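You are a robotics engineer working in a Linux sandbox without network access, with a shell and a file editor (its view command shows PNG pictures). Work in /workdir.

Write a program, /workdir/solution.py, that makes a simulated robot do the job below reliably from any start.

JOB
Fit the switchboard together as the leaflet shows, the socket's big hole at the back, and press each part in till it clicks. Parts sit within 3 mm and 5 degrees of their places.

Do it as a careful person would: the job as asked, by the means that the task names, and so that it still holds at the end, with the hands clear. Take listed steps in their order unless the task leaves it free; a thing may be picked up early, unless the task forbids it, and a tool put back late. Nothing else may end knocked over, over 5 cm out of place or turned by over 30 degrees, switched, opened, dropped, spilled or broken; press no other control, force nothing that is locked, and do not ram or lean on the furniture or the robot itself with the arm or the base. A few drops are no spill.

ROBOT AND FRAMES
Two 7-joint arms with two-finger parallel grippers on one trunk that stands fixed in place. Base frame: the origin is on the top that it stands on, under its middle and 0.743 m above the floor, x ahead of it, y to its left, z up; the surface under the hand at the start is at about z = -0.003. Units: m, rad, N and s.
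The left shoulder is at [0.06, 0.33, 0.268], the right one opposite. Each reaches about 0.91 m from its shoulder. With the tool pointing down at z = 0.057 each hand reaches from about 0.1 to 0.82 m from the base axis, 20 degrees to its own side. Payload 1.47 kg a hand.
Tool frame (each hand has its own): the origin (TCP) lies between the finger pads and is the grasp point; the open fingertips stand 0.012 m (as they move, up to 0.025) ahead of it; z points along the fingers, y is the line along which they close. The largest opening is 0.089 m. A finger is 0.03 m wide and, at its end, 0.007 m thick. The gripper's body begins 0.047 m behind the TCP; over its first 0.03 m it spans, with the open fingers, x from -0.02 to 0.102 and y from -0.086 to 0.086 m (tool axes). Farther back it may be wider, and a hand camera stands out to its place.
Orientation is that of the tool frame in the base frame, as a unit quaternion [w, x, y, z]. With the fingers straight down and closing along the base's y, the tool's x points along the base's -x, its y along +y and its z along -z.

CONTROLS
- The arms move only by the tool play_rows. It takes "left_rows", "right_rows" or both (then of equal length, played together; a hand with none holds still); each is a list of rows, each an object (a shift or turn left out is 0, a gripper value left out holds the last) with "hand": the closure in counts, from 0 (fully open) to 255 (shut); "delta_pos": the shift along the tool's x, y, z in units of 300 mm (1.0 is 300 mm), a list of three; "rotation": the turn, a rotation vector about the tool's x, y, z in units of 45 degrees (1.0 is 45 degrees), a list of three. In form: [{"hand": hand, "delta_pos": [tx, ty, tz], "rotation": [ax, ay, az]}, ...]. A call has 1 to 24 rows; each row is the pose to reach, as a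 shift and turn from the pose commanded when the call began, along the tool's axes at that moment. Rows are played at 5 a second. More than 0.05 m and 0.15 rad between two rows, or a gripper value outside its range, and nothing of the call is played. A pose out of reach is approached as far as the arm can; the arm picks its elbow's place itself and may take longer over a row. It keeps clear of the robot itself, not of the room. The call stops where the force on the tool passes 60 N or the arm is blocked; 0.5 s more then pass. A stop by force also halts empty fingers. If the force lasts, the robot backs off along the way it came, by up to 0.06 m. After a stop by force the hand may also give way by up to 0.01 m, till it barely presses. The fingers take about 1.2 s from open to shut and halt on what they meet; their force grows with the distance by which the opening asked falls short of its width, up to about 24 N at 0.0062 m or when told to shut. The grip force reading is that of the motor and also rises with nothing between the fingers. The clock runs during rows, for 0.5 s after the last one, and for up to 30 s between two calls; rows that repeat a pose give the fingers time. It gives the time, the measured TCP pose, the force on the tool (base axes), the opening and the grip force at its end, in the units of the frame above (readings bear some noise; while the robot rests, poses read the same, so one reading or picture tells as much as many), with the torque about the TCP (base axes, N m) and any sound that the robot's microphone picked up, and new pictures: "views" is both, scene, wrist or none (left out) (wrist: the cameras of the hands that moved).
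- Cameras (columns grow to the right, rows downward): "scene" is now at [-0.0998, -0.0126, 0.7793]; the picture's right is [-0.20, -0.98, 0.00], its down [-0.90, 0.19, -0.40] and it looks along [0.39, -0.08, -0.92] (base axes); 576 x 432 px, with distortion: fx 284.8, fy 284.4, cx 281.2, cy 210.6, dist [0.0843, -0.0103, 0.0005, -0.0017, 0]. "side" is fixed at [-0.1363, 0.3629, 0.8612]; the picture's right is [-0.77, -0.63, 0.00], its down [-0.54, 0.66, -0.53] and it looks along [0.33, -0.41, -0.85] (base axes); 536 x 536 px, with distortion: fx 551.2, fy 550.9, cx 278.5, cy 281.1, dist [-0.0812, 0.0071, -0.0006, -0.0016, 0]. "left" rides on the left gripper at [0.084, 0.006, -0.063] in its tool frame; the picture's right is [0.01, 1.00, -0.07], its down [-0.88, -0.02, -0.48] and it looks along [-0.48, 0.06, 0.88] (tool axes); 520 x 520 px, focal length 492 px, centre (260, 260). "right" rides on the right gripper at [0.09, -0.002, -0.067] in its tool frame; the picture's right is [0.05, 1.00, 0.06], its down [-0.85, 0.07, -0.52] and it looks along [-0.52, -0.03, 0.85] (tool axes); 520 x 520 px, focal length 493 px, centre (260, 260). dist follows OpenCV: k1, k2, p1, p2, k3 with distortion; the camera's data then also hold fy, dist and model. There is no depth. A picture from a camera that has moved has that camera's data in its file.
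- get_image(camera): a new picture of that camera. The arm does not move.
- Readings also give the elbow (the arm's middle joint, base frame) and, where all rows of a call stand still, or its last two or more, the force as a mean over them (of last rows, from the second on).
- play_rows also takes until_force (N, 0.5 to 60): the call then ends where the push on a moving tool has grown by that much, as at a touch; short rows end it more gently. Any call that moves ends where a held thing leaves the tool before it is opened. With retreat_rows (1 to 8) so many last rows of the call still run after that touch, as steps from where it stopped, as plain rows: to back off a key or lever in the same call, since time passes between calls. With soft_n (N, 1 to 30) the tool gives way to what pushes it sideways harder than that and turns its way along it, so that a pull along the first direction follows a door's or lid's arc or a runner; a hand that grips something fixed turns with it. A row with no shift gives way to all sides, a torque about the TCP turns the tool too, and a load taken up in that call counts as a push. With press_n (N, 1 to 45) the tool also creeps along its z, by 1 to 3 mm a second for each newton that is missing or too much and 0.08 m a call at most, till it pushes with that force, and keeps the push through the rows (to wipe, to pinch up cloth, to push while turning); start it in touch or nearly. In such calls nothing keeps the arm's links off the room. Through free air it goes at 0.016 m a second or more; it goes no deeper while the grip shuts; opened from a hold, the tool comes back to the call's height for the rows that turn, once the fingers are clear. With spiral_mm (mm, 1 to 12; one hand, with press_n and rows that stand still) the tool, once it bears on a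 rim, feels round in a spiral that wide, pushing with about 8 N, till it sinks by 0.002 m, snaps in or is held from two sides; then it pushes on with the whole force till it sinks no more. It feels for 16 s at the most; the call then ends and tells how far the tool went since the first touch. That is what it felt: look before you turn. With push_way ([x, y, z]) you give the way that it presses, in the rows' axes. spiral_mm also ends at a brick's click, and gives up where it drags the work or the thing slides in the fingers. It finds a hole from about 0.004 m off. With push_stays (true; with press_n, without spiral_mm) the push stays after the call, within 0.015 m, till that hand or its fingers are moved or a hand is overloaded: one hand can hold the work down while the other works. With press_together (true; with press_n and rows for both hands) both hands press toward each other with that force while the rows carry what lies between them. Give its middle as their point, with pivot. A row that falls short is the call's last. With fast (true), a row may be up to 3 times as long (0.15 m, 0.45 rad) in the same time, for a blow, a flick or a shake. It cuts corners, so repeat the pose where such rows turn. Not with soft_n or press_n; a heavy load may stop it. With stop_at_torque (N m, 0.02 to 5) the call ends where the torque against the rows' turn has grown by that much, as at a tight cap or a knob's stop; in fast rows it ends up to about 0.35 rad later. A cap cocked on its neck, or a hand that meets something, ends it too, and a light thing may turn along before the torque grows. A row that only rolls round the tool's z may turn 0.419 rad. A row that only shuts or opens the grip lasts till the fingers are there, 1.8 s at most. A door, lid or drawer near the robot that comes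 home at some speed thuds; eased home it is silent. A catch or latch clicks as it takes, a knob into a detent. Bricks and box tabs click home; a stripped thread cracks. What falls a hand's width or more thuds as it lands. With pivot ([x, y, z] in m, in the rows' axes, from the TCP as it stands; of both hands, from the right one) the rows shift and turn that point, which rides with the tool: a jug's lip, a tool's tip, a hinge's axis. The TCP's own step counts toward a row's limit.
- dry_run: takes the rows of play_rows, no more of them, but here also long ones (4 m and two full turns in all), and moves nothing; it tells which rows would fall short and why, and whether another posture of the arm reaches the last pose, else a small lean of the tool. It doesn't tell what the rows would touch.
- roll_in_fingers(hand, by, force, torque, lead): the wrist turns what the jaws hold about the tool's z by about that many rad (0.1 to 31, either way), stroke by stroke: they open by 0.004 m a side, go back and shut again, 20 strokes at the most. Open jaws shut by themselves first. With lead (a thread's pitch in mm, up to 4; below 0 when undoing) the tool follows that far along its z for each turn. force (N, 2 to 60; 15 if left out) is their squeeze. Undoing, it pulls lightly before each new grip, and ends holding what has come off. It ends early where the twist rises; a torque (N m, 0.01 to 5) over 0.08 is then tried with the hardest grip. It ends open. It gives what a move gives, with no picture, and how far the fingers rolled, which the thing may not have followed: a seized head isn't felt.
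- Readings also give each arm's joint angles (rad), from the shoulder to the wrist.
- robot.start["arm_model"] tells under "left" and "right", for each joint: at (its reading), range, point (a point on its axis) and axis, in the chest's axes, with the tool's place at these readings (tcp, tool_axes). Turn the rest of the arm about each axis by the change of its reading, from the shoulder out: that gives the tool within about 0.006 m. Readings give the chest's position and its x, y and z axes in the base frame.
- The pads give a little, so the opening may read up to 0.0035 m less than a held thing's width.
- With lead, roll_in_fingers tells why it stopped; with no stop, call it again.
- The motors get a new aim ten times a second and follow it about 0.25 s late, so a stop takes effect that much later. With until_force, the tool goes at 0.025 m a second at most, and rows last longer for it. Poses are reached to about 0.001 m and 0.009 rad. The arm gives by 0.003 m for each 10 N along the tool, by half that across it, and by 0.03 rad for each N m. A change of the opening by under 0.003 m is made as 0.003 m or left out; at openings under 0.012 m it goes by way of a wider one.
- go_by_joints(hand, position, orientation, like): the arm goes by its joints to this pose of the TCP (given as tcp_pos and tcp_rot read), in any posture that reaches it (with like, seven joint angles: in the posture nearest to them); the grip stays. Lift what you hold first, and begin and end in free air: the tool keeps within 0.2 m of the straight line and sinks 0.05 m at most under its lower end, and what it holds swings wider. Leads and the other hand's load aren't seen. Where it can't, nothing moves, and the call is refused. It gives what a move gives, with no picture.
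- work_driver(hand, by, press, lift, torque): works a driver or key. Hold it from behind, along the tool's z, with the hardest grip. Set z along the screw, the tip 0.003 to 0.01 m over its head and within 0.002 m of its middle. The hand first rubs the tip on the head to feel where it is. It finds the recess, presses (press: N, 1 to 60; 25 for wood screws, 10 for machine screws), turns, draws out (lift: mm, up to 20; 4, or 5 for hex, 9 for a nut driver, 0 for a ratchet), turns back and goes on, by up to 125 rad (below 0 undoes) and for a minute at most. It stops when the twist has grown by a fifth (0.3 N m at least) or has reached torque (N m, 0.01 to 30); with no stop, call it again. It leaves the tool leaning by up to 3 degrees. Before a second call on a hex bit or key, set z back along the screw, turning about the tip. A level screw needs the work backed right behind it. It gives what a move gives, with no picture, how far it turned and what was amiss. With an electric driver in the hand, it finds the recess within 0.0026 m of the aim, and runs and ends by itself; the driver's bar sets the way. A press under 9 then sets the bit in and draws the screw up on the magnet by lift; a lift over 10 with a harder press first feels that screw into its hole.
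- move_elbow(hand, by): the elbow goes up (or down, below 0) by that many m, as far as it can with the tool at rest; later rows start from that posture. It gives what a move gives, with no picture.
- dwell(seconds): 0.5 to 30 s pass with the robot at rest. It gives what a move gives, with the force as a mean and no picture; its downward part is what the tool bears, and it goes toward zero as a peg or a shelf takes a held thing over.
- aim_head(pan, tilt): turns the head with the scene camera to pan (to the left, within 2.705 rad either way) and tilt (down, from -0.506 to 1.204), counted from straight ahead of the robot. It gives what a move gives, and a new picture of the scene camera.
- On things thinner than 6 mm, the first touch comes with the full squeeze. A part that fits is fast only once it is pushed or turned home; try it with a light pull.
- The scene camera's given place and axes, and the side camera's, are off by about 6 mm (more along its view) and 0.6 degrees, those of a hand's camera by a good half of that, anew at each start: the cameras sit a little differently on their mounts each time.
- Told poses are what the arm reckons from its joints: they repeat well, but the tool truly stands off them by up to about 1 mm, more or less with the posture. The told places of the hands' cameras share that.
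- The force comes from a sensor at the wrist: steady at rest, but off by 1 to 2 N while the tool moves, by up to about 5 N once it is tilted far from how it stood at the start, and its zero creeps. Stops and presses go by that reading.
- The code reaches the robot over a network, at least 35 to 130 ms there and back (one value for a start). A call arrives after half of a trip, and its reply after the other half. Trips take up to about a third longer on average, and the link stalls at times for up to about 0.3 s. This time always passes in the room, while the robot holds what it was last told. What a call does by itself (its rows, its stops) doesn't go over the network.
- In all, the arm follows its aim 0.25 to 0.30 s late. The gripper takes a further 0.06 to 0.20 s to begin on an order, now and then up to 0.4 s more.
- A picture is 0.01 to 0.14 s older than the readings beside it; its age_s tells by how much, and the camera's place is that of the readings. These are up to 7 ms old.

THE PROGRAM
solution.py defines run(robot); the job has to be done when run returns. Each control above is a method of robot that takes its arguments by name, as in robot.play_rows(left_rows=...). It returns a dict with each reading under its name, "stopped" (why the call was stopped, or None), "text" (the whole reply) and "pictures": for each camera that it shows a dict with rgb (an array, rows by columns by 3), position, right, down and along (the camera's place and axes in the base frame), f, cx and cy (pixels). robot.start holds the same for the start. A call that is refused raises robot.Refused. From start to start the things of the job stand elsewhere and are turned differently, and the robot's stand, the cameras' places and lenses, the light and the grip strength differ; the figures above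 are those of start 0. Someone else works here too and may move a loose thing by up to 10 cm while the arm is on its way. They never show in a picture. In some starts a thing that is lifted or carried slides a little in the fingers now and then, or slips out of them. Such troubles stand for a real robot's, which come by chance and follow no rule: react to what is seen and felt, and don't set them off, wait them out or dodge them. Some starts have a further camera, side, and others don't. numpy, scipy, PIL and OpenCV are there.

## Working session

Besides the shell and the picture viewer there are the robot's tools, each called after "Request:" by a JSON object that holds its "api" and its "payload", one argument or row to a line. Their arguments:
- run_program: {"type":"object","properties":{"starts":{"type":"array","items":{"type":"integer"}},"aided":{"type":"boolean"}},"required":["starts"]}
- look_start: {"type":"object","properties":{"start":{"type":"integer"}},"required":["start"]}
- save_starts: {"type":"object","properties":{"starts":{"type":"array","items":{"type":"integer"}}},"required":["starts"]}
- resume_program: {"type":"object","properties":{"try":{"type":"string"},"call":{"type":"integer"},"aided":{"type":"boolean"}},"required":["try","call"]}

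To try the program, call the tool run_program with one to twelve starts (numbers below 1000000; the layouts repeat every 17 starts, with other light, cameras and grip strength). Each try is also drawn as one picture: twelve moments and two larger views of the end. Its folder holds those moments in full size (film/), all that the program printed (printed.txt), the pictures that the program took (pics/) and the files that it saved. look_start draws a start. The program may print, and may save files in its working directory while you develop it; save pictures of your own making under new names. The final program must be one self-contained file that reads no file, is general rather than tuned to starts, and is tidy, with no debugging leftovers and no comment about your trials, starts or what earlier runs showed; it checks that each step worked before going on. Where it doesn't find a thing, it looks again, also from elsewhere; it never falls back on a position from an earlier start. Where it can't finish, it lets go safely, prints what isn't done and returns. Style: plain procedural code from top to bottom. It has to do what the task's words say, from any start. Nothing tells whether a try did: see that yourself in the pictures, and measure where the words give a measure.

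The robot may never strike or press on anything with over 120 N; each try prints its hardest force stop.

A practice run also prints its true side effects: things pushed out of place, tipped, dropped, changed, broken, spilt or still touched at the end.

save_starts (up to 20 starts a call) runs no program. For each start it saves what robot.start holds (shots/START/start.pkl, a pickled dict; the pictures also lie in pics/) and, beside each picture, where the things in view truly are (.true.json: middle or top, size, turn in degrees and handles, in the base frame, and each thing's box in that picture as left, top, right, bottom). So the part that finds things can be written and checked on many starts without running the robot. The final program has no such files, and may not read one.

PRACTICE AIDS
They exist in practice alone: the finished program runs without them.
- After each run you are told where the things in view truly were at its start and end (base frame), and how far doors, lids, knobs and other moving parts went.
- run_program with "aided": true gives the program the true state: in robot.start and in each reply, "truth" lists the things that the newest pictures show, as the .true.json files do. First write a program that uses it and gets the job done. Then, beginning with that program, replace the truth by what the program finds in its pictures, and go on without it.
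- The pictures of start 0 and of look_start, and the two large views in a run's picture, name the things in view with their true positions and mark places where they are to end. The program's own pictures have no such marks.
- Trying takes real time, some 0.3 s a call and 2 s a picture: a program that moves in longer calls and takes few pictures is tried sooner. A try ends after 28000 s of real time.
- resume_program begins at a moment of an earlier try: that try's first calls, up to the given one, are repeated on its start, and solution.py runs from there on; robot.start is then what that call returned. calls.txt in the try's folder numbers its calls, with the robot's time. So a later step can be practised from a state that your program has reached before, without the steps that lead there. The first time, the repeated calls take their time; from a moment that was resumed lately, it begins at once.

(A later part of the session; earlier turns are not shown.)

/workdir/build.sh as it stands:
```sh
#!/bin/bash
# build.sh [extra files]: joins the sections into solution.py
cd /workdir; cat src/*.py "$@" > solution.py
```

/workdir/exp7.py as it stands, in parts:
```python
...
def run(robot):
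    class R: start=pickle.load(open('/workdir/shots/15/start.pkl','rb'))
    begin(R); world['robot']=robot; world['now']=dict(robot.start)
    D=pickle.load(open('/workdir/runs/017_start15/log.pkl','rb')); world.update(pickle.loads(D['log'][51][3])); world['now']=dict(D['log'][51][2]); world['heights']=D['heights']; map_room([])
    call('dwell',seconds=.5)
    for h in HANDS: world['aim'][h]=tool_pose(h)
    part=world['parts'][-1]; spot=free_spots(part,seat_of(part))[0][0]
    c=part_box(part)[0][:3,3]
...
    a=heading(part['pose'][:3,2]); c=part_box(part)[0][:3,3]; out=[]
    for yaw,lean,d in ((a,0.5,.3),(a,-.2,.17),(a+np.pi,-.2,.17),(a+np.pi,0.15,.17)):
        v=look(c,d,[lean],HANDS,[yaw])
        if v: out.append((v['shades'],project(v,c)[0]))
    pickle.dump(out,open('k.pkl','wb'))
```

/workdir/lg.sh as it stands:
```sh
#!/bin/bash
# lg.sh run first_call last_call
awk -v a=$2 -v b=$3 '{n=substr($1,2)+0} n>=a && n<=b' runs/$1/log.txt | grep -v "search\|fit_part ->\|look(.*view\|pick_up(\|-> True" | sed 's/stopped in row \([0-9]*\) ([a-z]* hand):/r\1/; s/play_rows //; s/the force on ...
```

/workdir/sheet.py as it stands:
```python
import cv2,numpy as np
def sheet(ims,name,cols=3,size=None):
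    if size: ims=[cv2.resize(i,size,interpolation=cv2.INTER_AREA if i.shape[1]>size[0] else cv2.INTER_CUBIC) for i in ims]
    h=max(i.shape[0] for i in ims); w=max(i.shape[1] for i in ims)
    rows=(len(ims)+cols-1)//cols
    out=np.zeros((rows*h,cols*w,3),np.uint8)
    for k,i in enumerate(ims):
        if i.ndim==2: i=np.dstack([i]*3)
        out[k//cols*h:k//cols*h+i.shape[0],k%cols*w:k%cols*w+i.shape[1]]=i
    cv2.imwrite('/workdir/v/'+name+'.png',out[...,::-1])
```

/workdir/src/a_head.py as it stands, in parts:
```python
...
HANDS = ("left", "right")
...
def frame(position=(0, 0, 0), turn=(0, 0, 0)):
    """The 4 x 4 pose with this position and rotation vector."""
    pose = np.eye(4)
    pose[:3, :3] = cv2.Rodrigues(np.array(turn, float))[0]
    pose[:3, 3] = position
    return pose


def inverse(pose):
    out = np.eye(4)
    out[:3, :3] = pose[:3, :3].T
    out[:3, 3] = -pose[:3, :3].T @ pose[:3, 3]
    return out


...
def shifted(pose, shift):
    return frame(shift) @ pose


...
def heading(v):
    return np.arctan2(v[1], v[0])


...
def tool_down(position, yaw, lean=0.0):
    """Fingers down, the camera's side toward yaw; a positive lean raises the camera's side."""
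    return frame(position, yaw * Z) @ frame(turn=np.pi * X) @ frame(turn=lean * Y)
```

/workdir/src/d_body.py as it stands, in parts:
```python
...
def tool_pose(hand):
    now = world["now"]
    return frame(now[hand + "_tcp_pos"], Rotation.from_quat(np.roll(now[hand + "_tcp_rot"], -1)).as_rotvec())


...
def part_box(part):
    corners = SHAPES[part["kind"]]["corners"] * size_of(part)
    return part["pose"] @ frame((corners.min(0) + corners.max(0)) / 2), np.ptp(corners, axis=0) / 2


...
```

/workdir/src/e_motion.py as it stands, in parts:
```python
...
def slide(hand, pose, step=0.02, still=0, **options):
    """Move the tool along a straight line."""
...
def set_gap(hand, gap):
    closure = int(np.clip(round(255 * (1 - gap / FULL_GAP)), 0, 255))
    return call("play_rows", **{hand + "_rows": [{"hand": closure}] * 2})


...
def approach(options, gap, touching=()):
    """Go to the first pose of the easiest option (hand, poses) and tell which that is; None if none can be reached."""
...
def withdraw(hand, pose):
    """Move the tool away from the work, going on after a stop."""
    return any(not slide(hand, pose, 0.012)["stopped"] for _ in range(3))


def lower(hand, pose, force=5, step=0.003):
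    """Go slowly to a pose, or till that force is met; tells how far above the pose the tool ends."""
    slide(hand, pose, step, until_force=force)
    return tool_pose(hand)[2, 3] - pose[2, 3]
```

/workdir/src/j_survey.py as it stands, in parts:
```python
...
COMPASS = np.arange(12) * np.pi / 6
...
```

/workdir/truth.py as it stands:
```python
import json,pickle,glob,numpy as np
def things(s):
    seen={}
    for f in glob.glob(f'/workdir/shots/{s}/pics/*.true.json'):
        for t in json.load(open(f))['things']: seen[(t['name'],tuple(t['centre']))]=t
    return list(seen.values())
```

```bash
cd /workdir && python - <<'E'
s=open('exp7.py').read()
a=s.index("    for yaw in COMPASS:"); b=s.index("    a=heading(")
s=s[:a]+'''    c=part_box(part)[0][:3,3]
    pose=lambda yaw,lean,up: tool_down(c+up*Z,yaw,lean)@frame(-0.025*Z)
    h,P=approach([(h,[pose(y,-.4,.05),pose(y,-.4,.001),pose(y,.1,.03),pose(y,.55,.03),pose(y,1.0,.03),pose(y,1.0,.008)]) for h in HANDS for y in COMPASS],0.04,[part])
    lower(h,P[1]); set_gap(h,0.005); rel=inverse(tool_pose(h))@part['pose']
    for p in P[2:5]: slide(h,p)
    lower(h,P[5]); set_gap(h,0.04); part['pose']=tool_pose(h)@rel; withdraw(h,shifted(P[5],.07*Z))
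'''+s[b:]
open('exp7.py','w').write(s)
E
./build.sh exp7.py
```

```text
(no output)
```

Request:
{"api": "resume_program", "payload": {
  "try": "017_start15",
  "call": 292
}}

```text
start 15: the program ran to its end; ended at 568 s after 27 calls; force stops 0; side effects: none; picture: runs/019_start15/film.png
truly, at the start (base frame, m): switchboard back middle [0.294, -0.071, 0.011], turned -24.0 degrees; socket module middle [0.276, -0.216, 0.01], turned 111.0 degrees; switch module middle [0.253, 0.112, 0.006], turned 5.0 degrees; switch module middle [0.459, -0.276, 0.006], turned -174.0 degrees; pilot light module middle [0.344, 0.062, 0.006], turned -102.0 degrees; dimmer module middle [0.468, 0.103, 0.006], turned 38.0 degrees; cover plate middle [0.468, -0.089, 0.0], turned -113.0 degrees; dimmer knob middle [0.364, -0.321, 0.002], turned 19.0 degrees; green ledger middle [0.432, 0.409, 0.02], turned -79.0 degrees; switchboard leaflet middle [0.65, -0.084, 0.127], turned -84.0 degrees; black ledger middle [0.467, -0.596, 0.102], turned -32.0 degrees
truly, at the end (base frame, m): switchboard back middle [0.294, -0.071, 0.011], turned -24.0 degrees; socket module middle [0.253, -0.052, 0.021], turned -25.0 degrees; switch module middle [0.284, -0.066, 0.022], turned -23.0 degrees; switch module middle [0.304, -0.075, 0.022], turned -24.0 degrees; pilot light module middle [0.325, -0.085, 0.022], turned 154.0 degrees; dimmer module middle [0.346, -0.094, 0.025], turned -24.0 degrees; cover plate middle [0.294, -0.071, 0.032], turned -25.0 degrees; dimmer knob middle [0.349, -0.307, 0.002], turned 64.0 degrees; black ledger middle [0.467, -0.596, 0.102], turned -32.0 degrees; switchboard leaflet middle [0.65, -0.084, 0.127], turned -84.0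 degrees
```

```bash
cd /workdir && python - <<'E'
from dev import *
out=pickle.load(open('runs/019_start15/k.pkl','rb')); ims=[]
for S,uv in out:
    I=np.uint8((S**.5*210).clip(0,255)); ims.append(cv2.resize(cv2.getRectSubPix(I,(240,240),tuple(map(float,uv))),(330,330),interpolation=cv2.INTER_CUBIC))
sheet(ims,'a',4)
E
```

```text
(no output)
```

View /workdir/v/a.png

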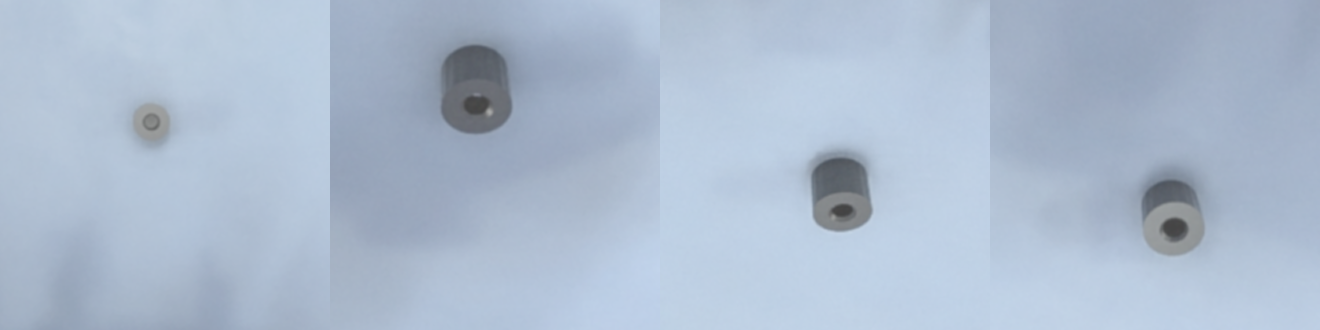

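```bash
cd /workdir && for a in "16 196 213" "7 277 294" "10 285 291" "9 363 374" "3 51 63" "16 329 340" "1 363 374"; do set -- $a; echo "== $1"; ./lg.sh 017_start$1 $2 $3 135 | grep "lower(\|held thing\|adopt\|insert(\|carry_over\|thud" | sed 's/stopped (.*the tool//' | head -6; done
```

```text
== 16
[202 403] lower(right, [ 0.2515 -0.0832 0.0201]) -> 0.0003
[204 406] insert(right, [0.1894 0.0821 0.0033])
[204 406] carry_over(right, [1], True) -> None
[211 418] lower(right, [ 0.2637 -0.1277 0.0304], 4) -> 0.0007
== 7
[277 535] adopt swi:[ 0.238 -0.115]/0.93/82
[283 545] lower(right, [ 0.2496 -0.134 0.0266]) -> 0.0000
[285 548] insert(right, [0.1739 0.0591 0.0111])
[285 548] carry_over(right, [1], True) -> None
[291 558] lower(right, [ 0.2502 -0.0855 0.0371], 4) -> 0.0013
== 10
[287 530] lower(right, [ 0.4352 -0.3812 0.0142]) -> -0.0003
[289 533] insert(right, [ 0.306 -0.0824 0.0223])
[290 536] ! go_by_joints {}  [0.31, -0.0853, 0.0961] [0.5, 0.1, 0.1] 0.0428 
[291 537] carry_over(right, [1], True) -> None
== 9
[365 674] ! go_by_joints {}  [0.3114, -0.4585, 0.0669] [0.2, 0.1, 0.5] 0.048 
[365 674] carry_over(right, [24], False) -> None
[374 689] adopt cov:[ 0.31 -0.457]/0.81/0
== 3
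[52 119] lower(right, [ 0.2401 -0.0235 0.0327]) -> 0.0001
[63 137] adopt soc:[0.256 0.063]/0.81/0
== 16
[329 624] lower(right, [0.2817 0.0451 0.0147]) -> -0.0001
[340 641] adopt cov:[0.363 0.055]/0.86/0
== 1
[363 679] lower(left, [ 0.261 -0.3791 0.025 ]) -> 0.0002
[374 698] adopt kno:[ 0.211 -0.293]/0.59/0
```

```bash
cd /workdir && ls && wc -l src/*.py && cat build.sh && cat src/a_head.py src/b_kin.py src/c_shapes.py
```

```text
__pycache__
an.sh
build.sh
carve.pkl
dbg.py
det0.pkl
det1.pkl
dev.py
ed.py
exp1.py
exp2.py
exp3.py
exp4.py
exp5.py
exp6.py
exp7.py
exp_common.py
exp_truth.py
he0.pkl
lg.sh
m0.pkl
m1.pkl
o0.txt
o1.txt
pics
runs
sheet.py
shots
show.py
solution.py
src
src_bak1
src_bak2
start0
t1.py
t10.py
t11.py
t12.py
t13.py
t14.py
t15.py
t16.py
t17.py
t18.py
t19.py
t2.py
t20.py
t21.py
t22.py
t23.py
t3.py
t4.py
t5.py
t6.py
t7.py
t8.py
t9.py
truth.py
v
   72 src/a_head.py
   61 src/b_kin.py
  107 src/c_shapes.py
  172 src/d_body.py
  211 src/e_motion.py
  105 src/f_views.py
  173 src/g_fit.py
  162 src/h_find.py
   76 src/i_room.py
  211 src/j_survey.py
  116 src/k_plan.py
  254 src/l_work.py
 1720 total
#!/bin/bash
# build.sh [extra files]: joins the sections into solution.py
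cd /workdir; cat src/*.py "$@" > solution.py
"""Fit the switchboard together: socket, two switches, pilot light, dimmer, cover plate, knob."""
import functools
import itertools

import cv2
import numpy as np
from scipy import ndimage
from scipy.sparse import csr_matrix
from scipy.sparse.csgraph import dijkstra
from scipy.spatial.distance import cdist
from scipy.spatial.transform import Rotation

HANDS = ("left", "right")
OTHER = {"left": "right", "right": "left"}
X, Y, Z = np.eye(3)
MM = 0.001


# ---------------------------------------------------------------- frames

def unit(v):
    return v / np.maximum(np.linalg.norm(v, axis=-1, keepdims=True), 1e-12)


def frame(position=(0, 0, 0), turn=(0, 0, 0)):
    """The 4 x 4 pose with this position and rotation vector."""
    pose = np.eye(4)
    pose[:3, :3] = cv2.Rodrigues(np.array(turn, float))[0]
    pose[:3, 3] = position
    return pose


def inverse(pose):
    out = np.eye(4)
    out[:3, :3] = pose[:3, :3].T
    out[:3, 3] = -pose[:3, :3].T @ pose[:3, 3]
    return out


def carry(pose, points):
    """Points given in a pose's own frame, in the frame that the pose is given in."""
    return np.asarray(points) @ pose[:3, :3].T + pose[:3, 3]


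def shifted(pose, shift):
    return frame(shift) @ pose


def turn_of(pose):
    return Rotation.from_matrix(pose[:3, :3]).as_rotvec()


def heading(v):
    return np.arctan2(v[1], v[0])


def apart(a, b):
    """The distance and the angle between two poses."""
    step = inverse(a) @ b
    return np.linalg.norm(step[:3, 3]), np.linalg.norm(turn_of(step))


def between(a, b, share):
    step = inverse(a) @ b
    return a @ frame(share * step[:3, 3], share * turn_of(step))


def tool_down(position, yaw, lean=0.0):
    """Fingers down, the camera's side toward yaw; a positive lean raises the camera's side."""
    return frame(position, yaw * Z) @ frame(turn=np.pi * X) @ frame(turn=lean * Y)


# ---------------------------------------------------------------- the arms' kinematics
# All is reckoned for the right arm; the left one is its mirror image at the same joint readings.

SHOULDER = np.array([0.06, -0.33, 0.2678])
JOINT_LOW = np.array([-3.054, -2.024, -3.054, -0.052, -3.054, -1.658, -3.054])
JOINT_HIGH = np.array([3.054, 2.059, 3.054, 3.159, 3.054, 3.106, 3.054])
LINKS = np.array([SHOULDER, [0, 0, 0], [0, 0, 0.293], [0.0525, 0, 0],
                  [-0.0775, 0, 0.3425], [0, 0, 0], [-0.076, 0, 0.097]])
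TOOL = frame(0.1498 * Z, np.pi * Z)
MIRROR = {"right": np.eye(4), "left": np.diag([1.0, -1, 1, 1])}


def joint_turns(joint, angles):
    """Joints 0, 2, 4 and 6 turn about z, the others about y."""
    a, b = (2, 0) if joint % 2 else (0, 1)
    out = np.tile(np.eye(4), (len(angles), 1, 1))
    out[:, a, a] = out[:, b, b] = np.cos(angles)
    out[:, b, a] = np.sin(angles)
    out[:, a, b] = -out[:, b, a]
    return out


def link_frames(postures):
    """The frames of the right arm's seven links; the last one is the tool frame."""
    frames, pose = [], np.eye(4)
    for joint, angles in enumerate(np.atleast_2d(postures).T):
        pose = pose @ frame(LINKS[joint]) @ joint_turns(joint, angles)
        frames.append(pose)
    frames[-1] = pose @ TOOL
    return frames


def tool_poses(hand, postures):
    return MIRROR[hand] @ link_frames(postures)[-1] @ MIRROR[hand]


def postures_for(hand, pose, spare=0.08):
    """The postures that reach a tool pose, sampled along the last joint."""
    q7 = np.tile(np.arange(-3.0, 3.01, 0.03), 2)
    flipped = np.arange(len(q7)) >= len(q7) // 2
    link = MIRROR[hand] @ pose @ MIRROR[hand] @ inverse(TOOL) @ joint_turns(6, -q7) @ frame(-LINKS[6])
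    home = np.einsum("nji,nj->ni", link[:, :3, :3], SHOULDER - link[:, :3, 3])
    upper, fore = LINKS[2] + LINKS[3], LINKS[4]
    with np.errstate(invalid="ignore", divide="ignore"):
        bend = ((home ** 2).sum(1) - upper @ upper - fore @ fore) / (2 * np.sqrt(upper @ upper * (fore @ fore)))
        q4 = np.arccos(bend) + np.arctan2(upper[0], upper[2]) - np.arctan2(fore[0], fore[2])
        across, _, along = (-upper @ joint_turns(3, q4)[:, :3, :3] - fore).T
        q5 = np.arcsin(-home[:, 1] / across)
    q5 = np.where(flipped, np.pi - q5, q5)
    q6 = np.arctan2(across * np.cos(q5), along) - np.arctan2(home[:, 0], home[:, 2])
    link, q4, q5, q6, q7 = (a[np.isfinite(q6)] for a in (link, q4, q5, q6, q7))
    for joint, angles in ((5, q6), (4, q5), (3, q4)):
        link = link @ joint_turns(joint, -angles) @ frame(-LINKS[joint])
    q1 = np.arctan2(link[:, 1, 2], link[:, 0, 2])
    q2 = np.arccos(np.clip(link[:, 2, 2], -1, 1))
    q3 = np.arctan2(link[:, 2, 1], -link[:, 2, 0])
    found = np.vstack([np.c_[q1, q2, q3, q4, q5, q6, q7], np.c_[q1 + np.pi, -q2, q3 + np.pi, q4, q5, q6, q7]])
    found = (found + np.pi) % (2 * np.pi) - np.pi
    return found[((found > JOINT_LOW + spare) & (found < JOINT_HIGH - spare)).all(1)]


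# ---------------------------------------------------------------- shapes
# A shape is made of convex solids; a solid of the stuff "hole" is cut out of the others.

def loft(rings, stuff, smooth=False):
    """A convex solid through rings of corners that are stacked along z."""
    rings = np.array(rings, float) * MM
    levels, count = rings.shape[:2]
    faces = [np.array([rings[i, k], rings[i, (k + 1) % count], rings[i + 1, (k + 1) % count], rings[i + 1, k]])
             for i in range(levels - 1) for k in range(count)] + [rings[0, ::-1], rings[-1]]
    normals = unit(np.array([np.cross(f[1] - f[0], f[2] - f[1]) for f in faces]))
    edges = []
    for i, k in itertools.product(range(levels), range(count)):
        below = (i - 1) * count + k if i else -2
        above = i * count + k if i < levels - 1 else -1
        edges.append((rings[i, k], rings[i, (k + 1) % count], normals[below], normals[above], 0 < i < levels - 1))
        if i < levels - 1:
            edges.append((rings[i, k], rings[i + 1, k], normals[above], normals[i * count + (k - 1) % count], smooth))
    return {"stuff": stuff, "corners": rings.reshape(-1, 3), "faces": faces, "edges": edges, "normals": normals,
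            "offsets": np.array([n @ f[0] for n, f in zip(normals, faces)])}


def oblong(length, width, z, x=0.0, y=0.0):
    return [[x + i * length / 2, y + j * width / 2, z] for i, j in ((-1, -1), (1, -1), (1, 1), (-1, 1))]


def block(length, width, low, high, stuff, x=0.0, y=0.0):
    return loft([oblong(length, width, z, x, y) for z in (low, high)], stuff)


def drum(levels, stuff, x=0.0, y=0.0):
    angles = np.linspace(0, 2 * np.pi, 24, endpoint=False)
    return loft([[[x + r * np.cos(a), y + r * np.sin(a), z] for a in angles] for r, z in levels], stuff, True)


def shape_of(solids, step=1.5 * MM):
    """Solids with points along their edges."""
    rows = []
    for solid in solids:
        for a, b, first, second, faint in solid["edges"]:
            count = max(1, round(np.linalg.norm(b - a) / step))
            rows += [(a + (b - a) * (k + 0.5) / count, unit(b - a), first, second, faint) for k in range(count)]
    shape = dict(zip(("points", "tangents", "first", "second", "faint"), map(np.array, zip(*rows))))
    shape["solids"] = solids
    shape["corners"] = np.vstack([s["corners"] for s in solids if s["stuff"] != "hole"])
    return shape


def passage(solid, starts, ends):
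    """Where each line enters and leaves a solid, as shares of the way from its start to its end."""
    room = solid["offsets"] - starts @ solid["normals"].T
    rate = (ends - starts) @ solid["normals"].T
    rate = np.where(np.abs(rate) < 1e-12, 1e-12, rate)
    share = room / rate
    return np.where(rate < 0, share, 0).max(1).clip(0, None), np.where(rate > 0, share, 1).min(1).clip(None, 1)


def hidden(solids, points, eye):
    """Which points the solids hide from the eye."""
    share = np.zeros(len(points))
    for solid in solids:
        enter, leave = passage(solid, points, eye)
        share += (leave - enter).clip(0, None) * (-1 if solid["stuff"] == "hole" else 1)
    return share * np.linalg.norm(eye - points, axis=1) > 0.2 * MM


# The parts in mm at their nominal size, each standing on its origin. The board's x runs from the
# wide bay to the dimmer's, so its y points away from the label FRONT, to where the big hole belongs.

PITCH, BOARD_TOP, BAY_FLOOR, CAP_FOOT, CAP_TOP = 23.5, 32.0, 9.7, 20.0, 30.0
BAYS = PITCH * np.array([-2, -0.5, 0.5, 1.5, 2.5])
SOCKET_HOLES = [(3.6, 0.0, 11.0), (2.6, -9.5, -8.0), (2.6, 9.5, -8.0)]


def module(width, stuff, fittings):
    body = width - 4.3
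    rings = [oblong(body - 3, 31.1, 0), oblong(body, 34.1, 3.1), oblong(body, 34.1, CAP_FOOT)]
    return shape_of([block(width, 40, CAP_FOOT, CAP_TOP, stuff), loft(rings, "dark")] + fittings)


SHAPES = {
    "board": shape_of([block(190, 56, 0, BOARD_TOP, "grey")]
                      + [block(width, 35.1, BAY_FLOOR, BOARD_TOP, "hole", x)
                         for x, width in zip(BAYS, [43.2] + [19.7] * 4)]
                      + [block(140, 4.2, BAY_FLOOR - 1, BAY_FLOOR + 0.05, "copper", y=y) for y in (-9, 9)], 3 * MM),
    "socket": module(46.4, "white", [drum([(r, CAP_TOP - 1), (r, CAP_TOP + 0.05)], "dark", x, y)
                                     for r, x, y in SOCKET_HOLES]),
    "switch": module(22.7, "white", [block(17.1, 33.4, CAP_TOP, 32, "white")]),
    "pilot light": module(22.7, "red", [block(13.9, 24.3, CAP_TOP, 31.5, "red")]),
    "dimmer": module(22.7, "blue", [drum([(3, CAP_TOP), (3, 37.3), (2, 38.5)], "steel")]),
    "cover": shape_of([block(190, 56, 0, 9, "brown"), block(142.6, 41.9, 0, 9, "hole")], 3 * MM),
    "knob": shape_of([drum([(9, 0), (9, 15)], "dark")]),
    "leaflet": shape_of([loft([oblong(420, 192.6, 0), oblong(420, 1, 265.4, y=45)], "paper")], 8 * MM),
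}

CAPS = {"socket": "white", "switch": "white", "pilot light": "red", "dimmer": "blue"}

# The tilts at which each part can rest on the table: upright, on its side, on its end, upside down.
MODULE_RESTS = [0 * Z, -1.444 * Y, 1.398 * X, np.pi * X]
RESTS = {"board": [0 * Z], "cover": [0 * Z], "knob": [0 * Z, -np.pi / 2 * Y],
         "socket": MODULE_RESTS, "switch": MODULE_RESTS, "pilot light": MODULE_RESTS, "dimmer": MODULE_RESTS[:3]}

# The leaflet's steps: each part with its seat in the board's frame.
STEPS = [(kind, np.array([x, 0, BOARD_TOP - CAP_FOOT]))
         for kind, x in zip(("socket", "switch", "switch", "pilot light", "dimmer"), BAYS)]
STEPS += [("cover", BOARD_TOP * Z), ("knob", np.array([BAYS[-1], 0, BOARD_TOP + CAP_TOP - CAP_FOOT]))]
```

```bash
cd /workdir && cat src/l_work.py
```

```text
# ---------------------------------------------------------------- handling the parts

LOOKING_GAP = 0.06
PRESSING_LEANS = (0, 0.35, -0.35, 0.65, -0.52, 0.9)

# In mm above its seat: where a part meets what it fits into, where it has surely entered, and where it stands safely.
DEPTHS = {"cover": (12, 6.5, 4), "knob": (8.5, 4.5, 4.5)} | dict.fromkeys(CAPS, (CAP_FOOT, 16, 9.5))


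def in_seat(part):
    return part["pose"] is not None and apart(part["pose"], seat_of(part))[0] < 0.03


def doubt_all():
    for part in others_than(assembly()):
        if not in_seat(part):
            forget(part)


def let_go(hand):
    held, world["held"][hand] = world["held"][hand], None
    set_gap(hand, held["grip"]["opening"])
    withdraw(hand, working_poses(tool_pose(hand), in_seat(held["part"]))[0])


def check_hold(hand, view):
    """Measure how the part sits in the fingers; tells whether it is still there."""
    held, tool = world["held"][hand], tool_pose(hand)
    part = held["part"]
    if holds(hand) and any(track(view, [part], np.multiply(IN_HAND, k), tool[:3, :3]) for k in (1, 3)):
        held["in_hand"] = inverse(tool) @ part["pose"]
    return holds(hand)


def is_right_way_round(view, part):
    turned = dict(part, pose=part["pose"] @ frame(turn=np.pi * Z))
    return len(alike(part["kind"], part["pose"])) > 1 or fit([view], [part], ON_TABLE)[1] > fit([view], [turned], ON_TABLE)[1]


def pick_up(part, move):
    """Take a part from where it rests; tells whether the hand has it."""
    grip, hand = move["grip"], move["grip"]["hand"]
    part["pose"] = move["from"]
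    if not work_at(hand, move["posture"], grip["opening"]):
        return False
    view, axes = take_view(hand), world["board"]["pose"][:3, :3]
    if not (track(view, [part], IN_SEAT if in_seat(part) else ON_TABLE, axes) and is_right_way_round(view, part)):
        forget(part)
        return False
    hover, tool = working_poses(part["pose"] @ grip["tool"], in_seat(part))
    slide(hand, between(hover, tool, 0.15))
    if lower(hand, tool) > 0.004:
        doubt_all()
    else:
        set_gap(hand, grip["width"] - 0.012)
        world["held"][hand] = {"part": part, "grip": grip, "in_hand": inverse(tool_pose(hand)) @ part["pose"]}
    return withdraw(hand, hover) and holds(hand)


def carry_over(hand, targets, seated):
    """Bring the held part over one of the poses and tell which; None if that fails."""
    held = world["held"][hand]
    options = [(hand, working_poses(target @ inverse(held["in_hand"]), seated)) for target in targets]
    chosen = approach(options, held["grip"]["opening"], assembly() * seated)
    return chosen[1][1] @ held["in_hand"] if chosen and holds(hand) else None


def set_down(hand, *targets):
    """Put the held part on the table in one of the poses; tells whether it was let go there."""
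    held, target = world["held"][hand], carry_over(hand, targets, False)
    if target is None or not check_hold(hand, take_view(hand)):
        return False
    hover, tool = working_poses(shifted(target, -MM * Z) @ inverse(held["in_hand"]), False)
    slide(hand, between(hover, tool, 0.15))
    if lower(hand, tool, 4) > 0.007:
        withdraw(hand, hover)
        doubt_all()
        return False
    held["part"]["pose"] = target
    let_go(hand)
    return True


def has_slipped(held):
    """Whether the fingertips have strayed from where they were to hold the part."""
    corners = held["grip"]["corners"]
    return np.linalg.norm(carry(inverse(held["grip"]["tool"] @ held["in_hand"]), corners) - corners, axis=1).max() > 0.004


def insert(hand, target):
    """Set the held part into its seat; tells whether it was let go there."""
    held, on_board = world["held"][hand], inverse(world["board"]["pose"]) @ target
    rim, entered, safe = np.multiply(DEPTHS[held["part"]["kind"]], MM * world["scale"])
    if carry_over(hand, [target], True) is None:
        return False
    for aside in (0 * X, 0 * X, X, -X):
        view = take_view(hand)
        if not check_hold(hand, view) or has_slipped(held) or not follow_board(view, [held["part"]]):
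            return False
        tool = world["board"]["pose"] @ frame(1.5 * MM * aside) @ on_board @ inverse(held["in_hand"])
        slide(hand, shifted(tool, (rim + 0.016) * Z), 0.01, still=1)
        height = lower(hand, tool, step=0.002)
        if safe < height < entered:
            height = lower(hand, tool, 20, MM)
        if height < entered:
            let_go(hand)
            return True
        withdraw(hand, shifted(tool, (rim + 0.02) * Z))
    return False


def empty(hand):
    """Put what the hand holds on a free spot of the table."""
    held = world["held"][hand]
    if holds(hand):
        part = held["part"]
        for spot, _ in free_spots(part, seat_of(part)):
            poses = [pose for yaw, tilt in itertools.product(COMPASS, RESTS[part["kind"]])
                     for pose in alike(part["kind"], resting(part["kind"], spot, yaw, tilt))]
            if holds(hand):
                set_down(hand, *(pose for pose in poses if lean_cost(part, pose, held["grip"], False) < np.inf))
    if holds(hand):
        lower(hand, shifted(tool_pose(hand), (world["table"] - tool_pose(hand)[2, 3]) * Z))
    if world["held"][hand]:
        let_go(hand)


def height_in_seat(view, part):
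    """How far the picture shows a part to stand above its seat; None if it isn't there."""
    if follow_board(view) and track(view, [part], IN_SEAT, world["board"]["pose"][:3, :3]):
        return part["pose"][2, 3] - seat_of(part)[2, 3]
    forget(part)
    return None


def on_fingertips(spot, yaw, lean, gap):
    """The tool pose in which the fingertips rest on a spot; leaning, they do so by their lower corners."""
    return tool_down(spot, yaw, lean) @ frame(np.sign(lean) * FINGER_HALF_WIDTH * X - tip_reach(gap) * Z)


def drag(part):
    """Draw a part that can't be gripped where it lies toward open ground, with the fingertips on its top."""
    top, gap = np.r_[foot_of(part)[:2], corners_of(part)[:, 2].max()], pressing_gap(part)
    obstacles = part_boxes([part]) + STAND_BOXES[1:]

    def room_along(way):
        path = np.c_[foot_of(part) + np.outer([0.5, 1], way), np.zeros(2)][:, None]
        from_robot = ball_gaps(path, np.vstack([MAST_BALLS, COLUMN_BALLS])) - 0.03
        return np.min([box_gaps(path, obstacles), room_gaps(path + [0, 0, 0.02, 0]), from_robot], axis=0).sum()

    ways = sorted((0.05 * frame(turn=yaw * Z)[:3, 0] for yaw in COMPASS), key=room_along, reverse=True)
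    touches = [on_fingertips(top, yaw, lean, gap) for yaw in COMPASS for lean in PRESSING_LEANS]
    for way in [] if in_seat(part) else ways[:4]:
        options = [(hand, working_poses(touch, False) + [shifted(touch, way)]) for hand in HANDS for touch in touches]
        chosen = approach(options, gap, [part])
        if chosen:
            hand, (hover, touch, _) = chosen
            slide(hand, between(hover, touch, 0.6), still=1)
            lower(hand, shifted(touch, -0.008 * Z), 2, MM)
            slide(hand, shifted(tool_pose(hand), way), 0.005, press_n=3, push_way=(-touch[2, :3]).tolist())
            return withdraw(hand, shifted(hover, way))
    world["barred"].clear()
    return False


def pressing_gap(part):
    return {"knob": 0, "cover": 0.046 * world["scale"]}.get(part["kind"], 0.016)


def pressing_poses(part, lean):
    """The tool poses in which the fingertips rest on the seated part."""
    kind = part["kind"]
    top = CAP_TOP * MM if kind == "dimmer" else SHAPES[kind]["corners"][:, 2].max()
    spot = [0.006 * (PINCHES[kind] is NARROW_PINCHES and not lean), 0, top * world["scale"]]
    yaws = COMPASS if kind in ("knob", "socket") else (0, np.pi)
    return [seat_of(part) @ on_fingertips(spot, yaw, lean, pressing_gap(part)) for yaw in yaws]


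def push_in(hand, tool, clicks):
    """Push the fingertips down to a pose, harder and harder till there is a click."""
    lower(hand, tool, 10, 0.002)
    for force in (25, 38, 50):
        if world["clicks"] == clicks:
            lower(hand, shifted(tool, -0.0004 * force * Z), force, MM)
    withdraw(hand, shifted(tool, HOVER * Z))


def press_home(part, clicks):
    """Press a part that stands in its seat; tells whether it has clicked and is seen to be home."""
    tries = (approach([(hand, working_poses(pose)) for hand in HANDS for pose in pressing_poses(part, lean)],
                      LOOKING_GAP, assembly() + [part]) for lean in PRESSING_LEANS)
    hand, poses = next(filter(None, tries), (None, None))
    if not hand:
        return False
    on_board = inverse(world["board"]["pose"]) @ poses[1]
    highest = (DEPTHS[part["kind"]][1] + 1) * MM * world["scale"]
    for attempt in range(4):
        height = height_in_seat(take_view(hand), part)
        if height is None or height > highest:
            return False
        if height < 0.002 and (world["clicks"] > clicks or attempt == 3):
            part.update(fitted=True, pose=seat_of(part))
            return True
        tool, highest = world["board"]["pose"] @ on_board, max(height - 0.002, 0.005)
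        set_gap(hand, pressing_gap(part))
        slide(hand, shifted(tool, (height + 0.012) * Z), 0.01, still=1)
        push_in(hand, tool, clicks if height < 0.002 else world["clicks"])
        set_gap(hand, LOOKING_GAP)
    return False


def advance(part, clicks):
    """Take the next step toward having a part fitted; tells whether it went as planned."""
    move = next_move(part, seat_of(part))
    if not move:
        return drag(part)
    if not pick_up(part, move):
        return False
    if not move["seats"]:
        return set_down(move["grip"]["hand"], move["to"])
    return insert(move["grip"]["hand"], move["to"]) and press_home(part, clicks)


def fit_part(part):
    """Bring a part into its seat, by way of the table where the grip has to change, and press it home."""
    clicks = world["clicks"]
    for _ in range(14):
        if not in_seat(part):
            forget(part)
        find_missing()
        if part["pose"] is None:
            return False
        if not advance(part, clicks):
            for hand in HANDS:
                empty(hand)
            view = find_board()
            if not view:
                return False
            look_in_seat(view, part)
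            if in_seat(part) and any(apart(pose, seat_of(part))[1] < 0.3 for pose in alike(part["kind"], part["pose"])):
                press_home(part, clicks)
        if part.get("fitted"):
            return True
    return False


def run(robot):
    begin(robot)
    if survey():
        all(fit_part(part) for part in world["parts"][1:])
    for hand in HANDS:
        park(hand)
    undone = [part["kind"] for part in world["parts"][1:] if not part.get("fitted")]
    print("Not fitted: " + ", ".join(undone) if undone else "The switchboard is fitted together.")
```

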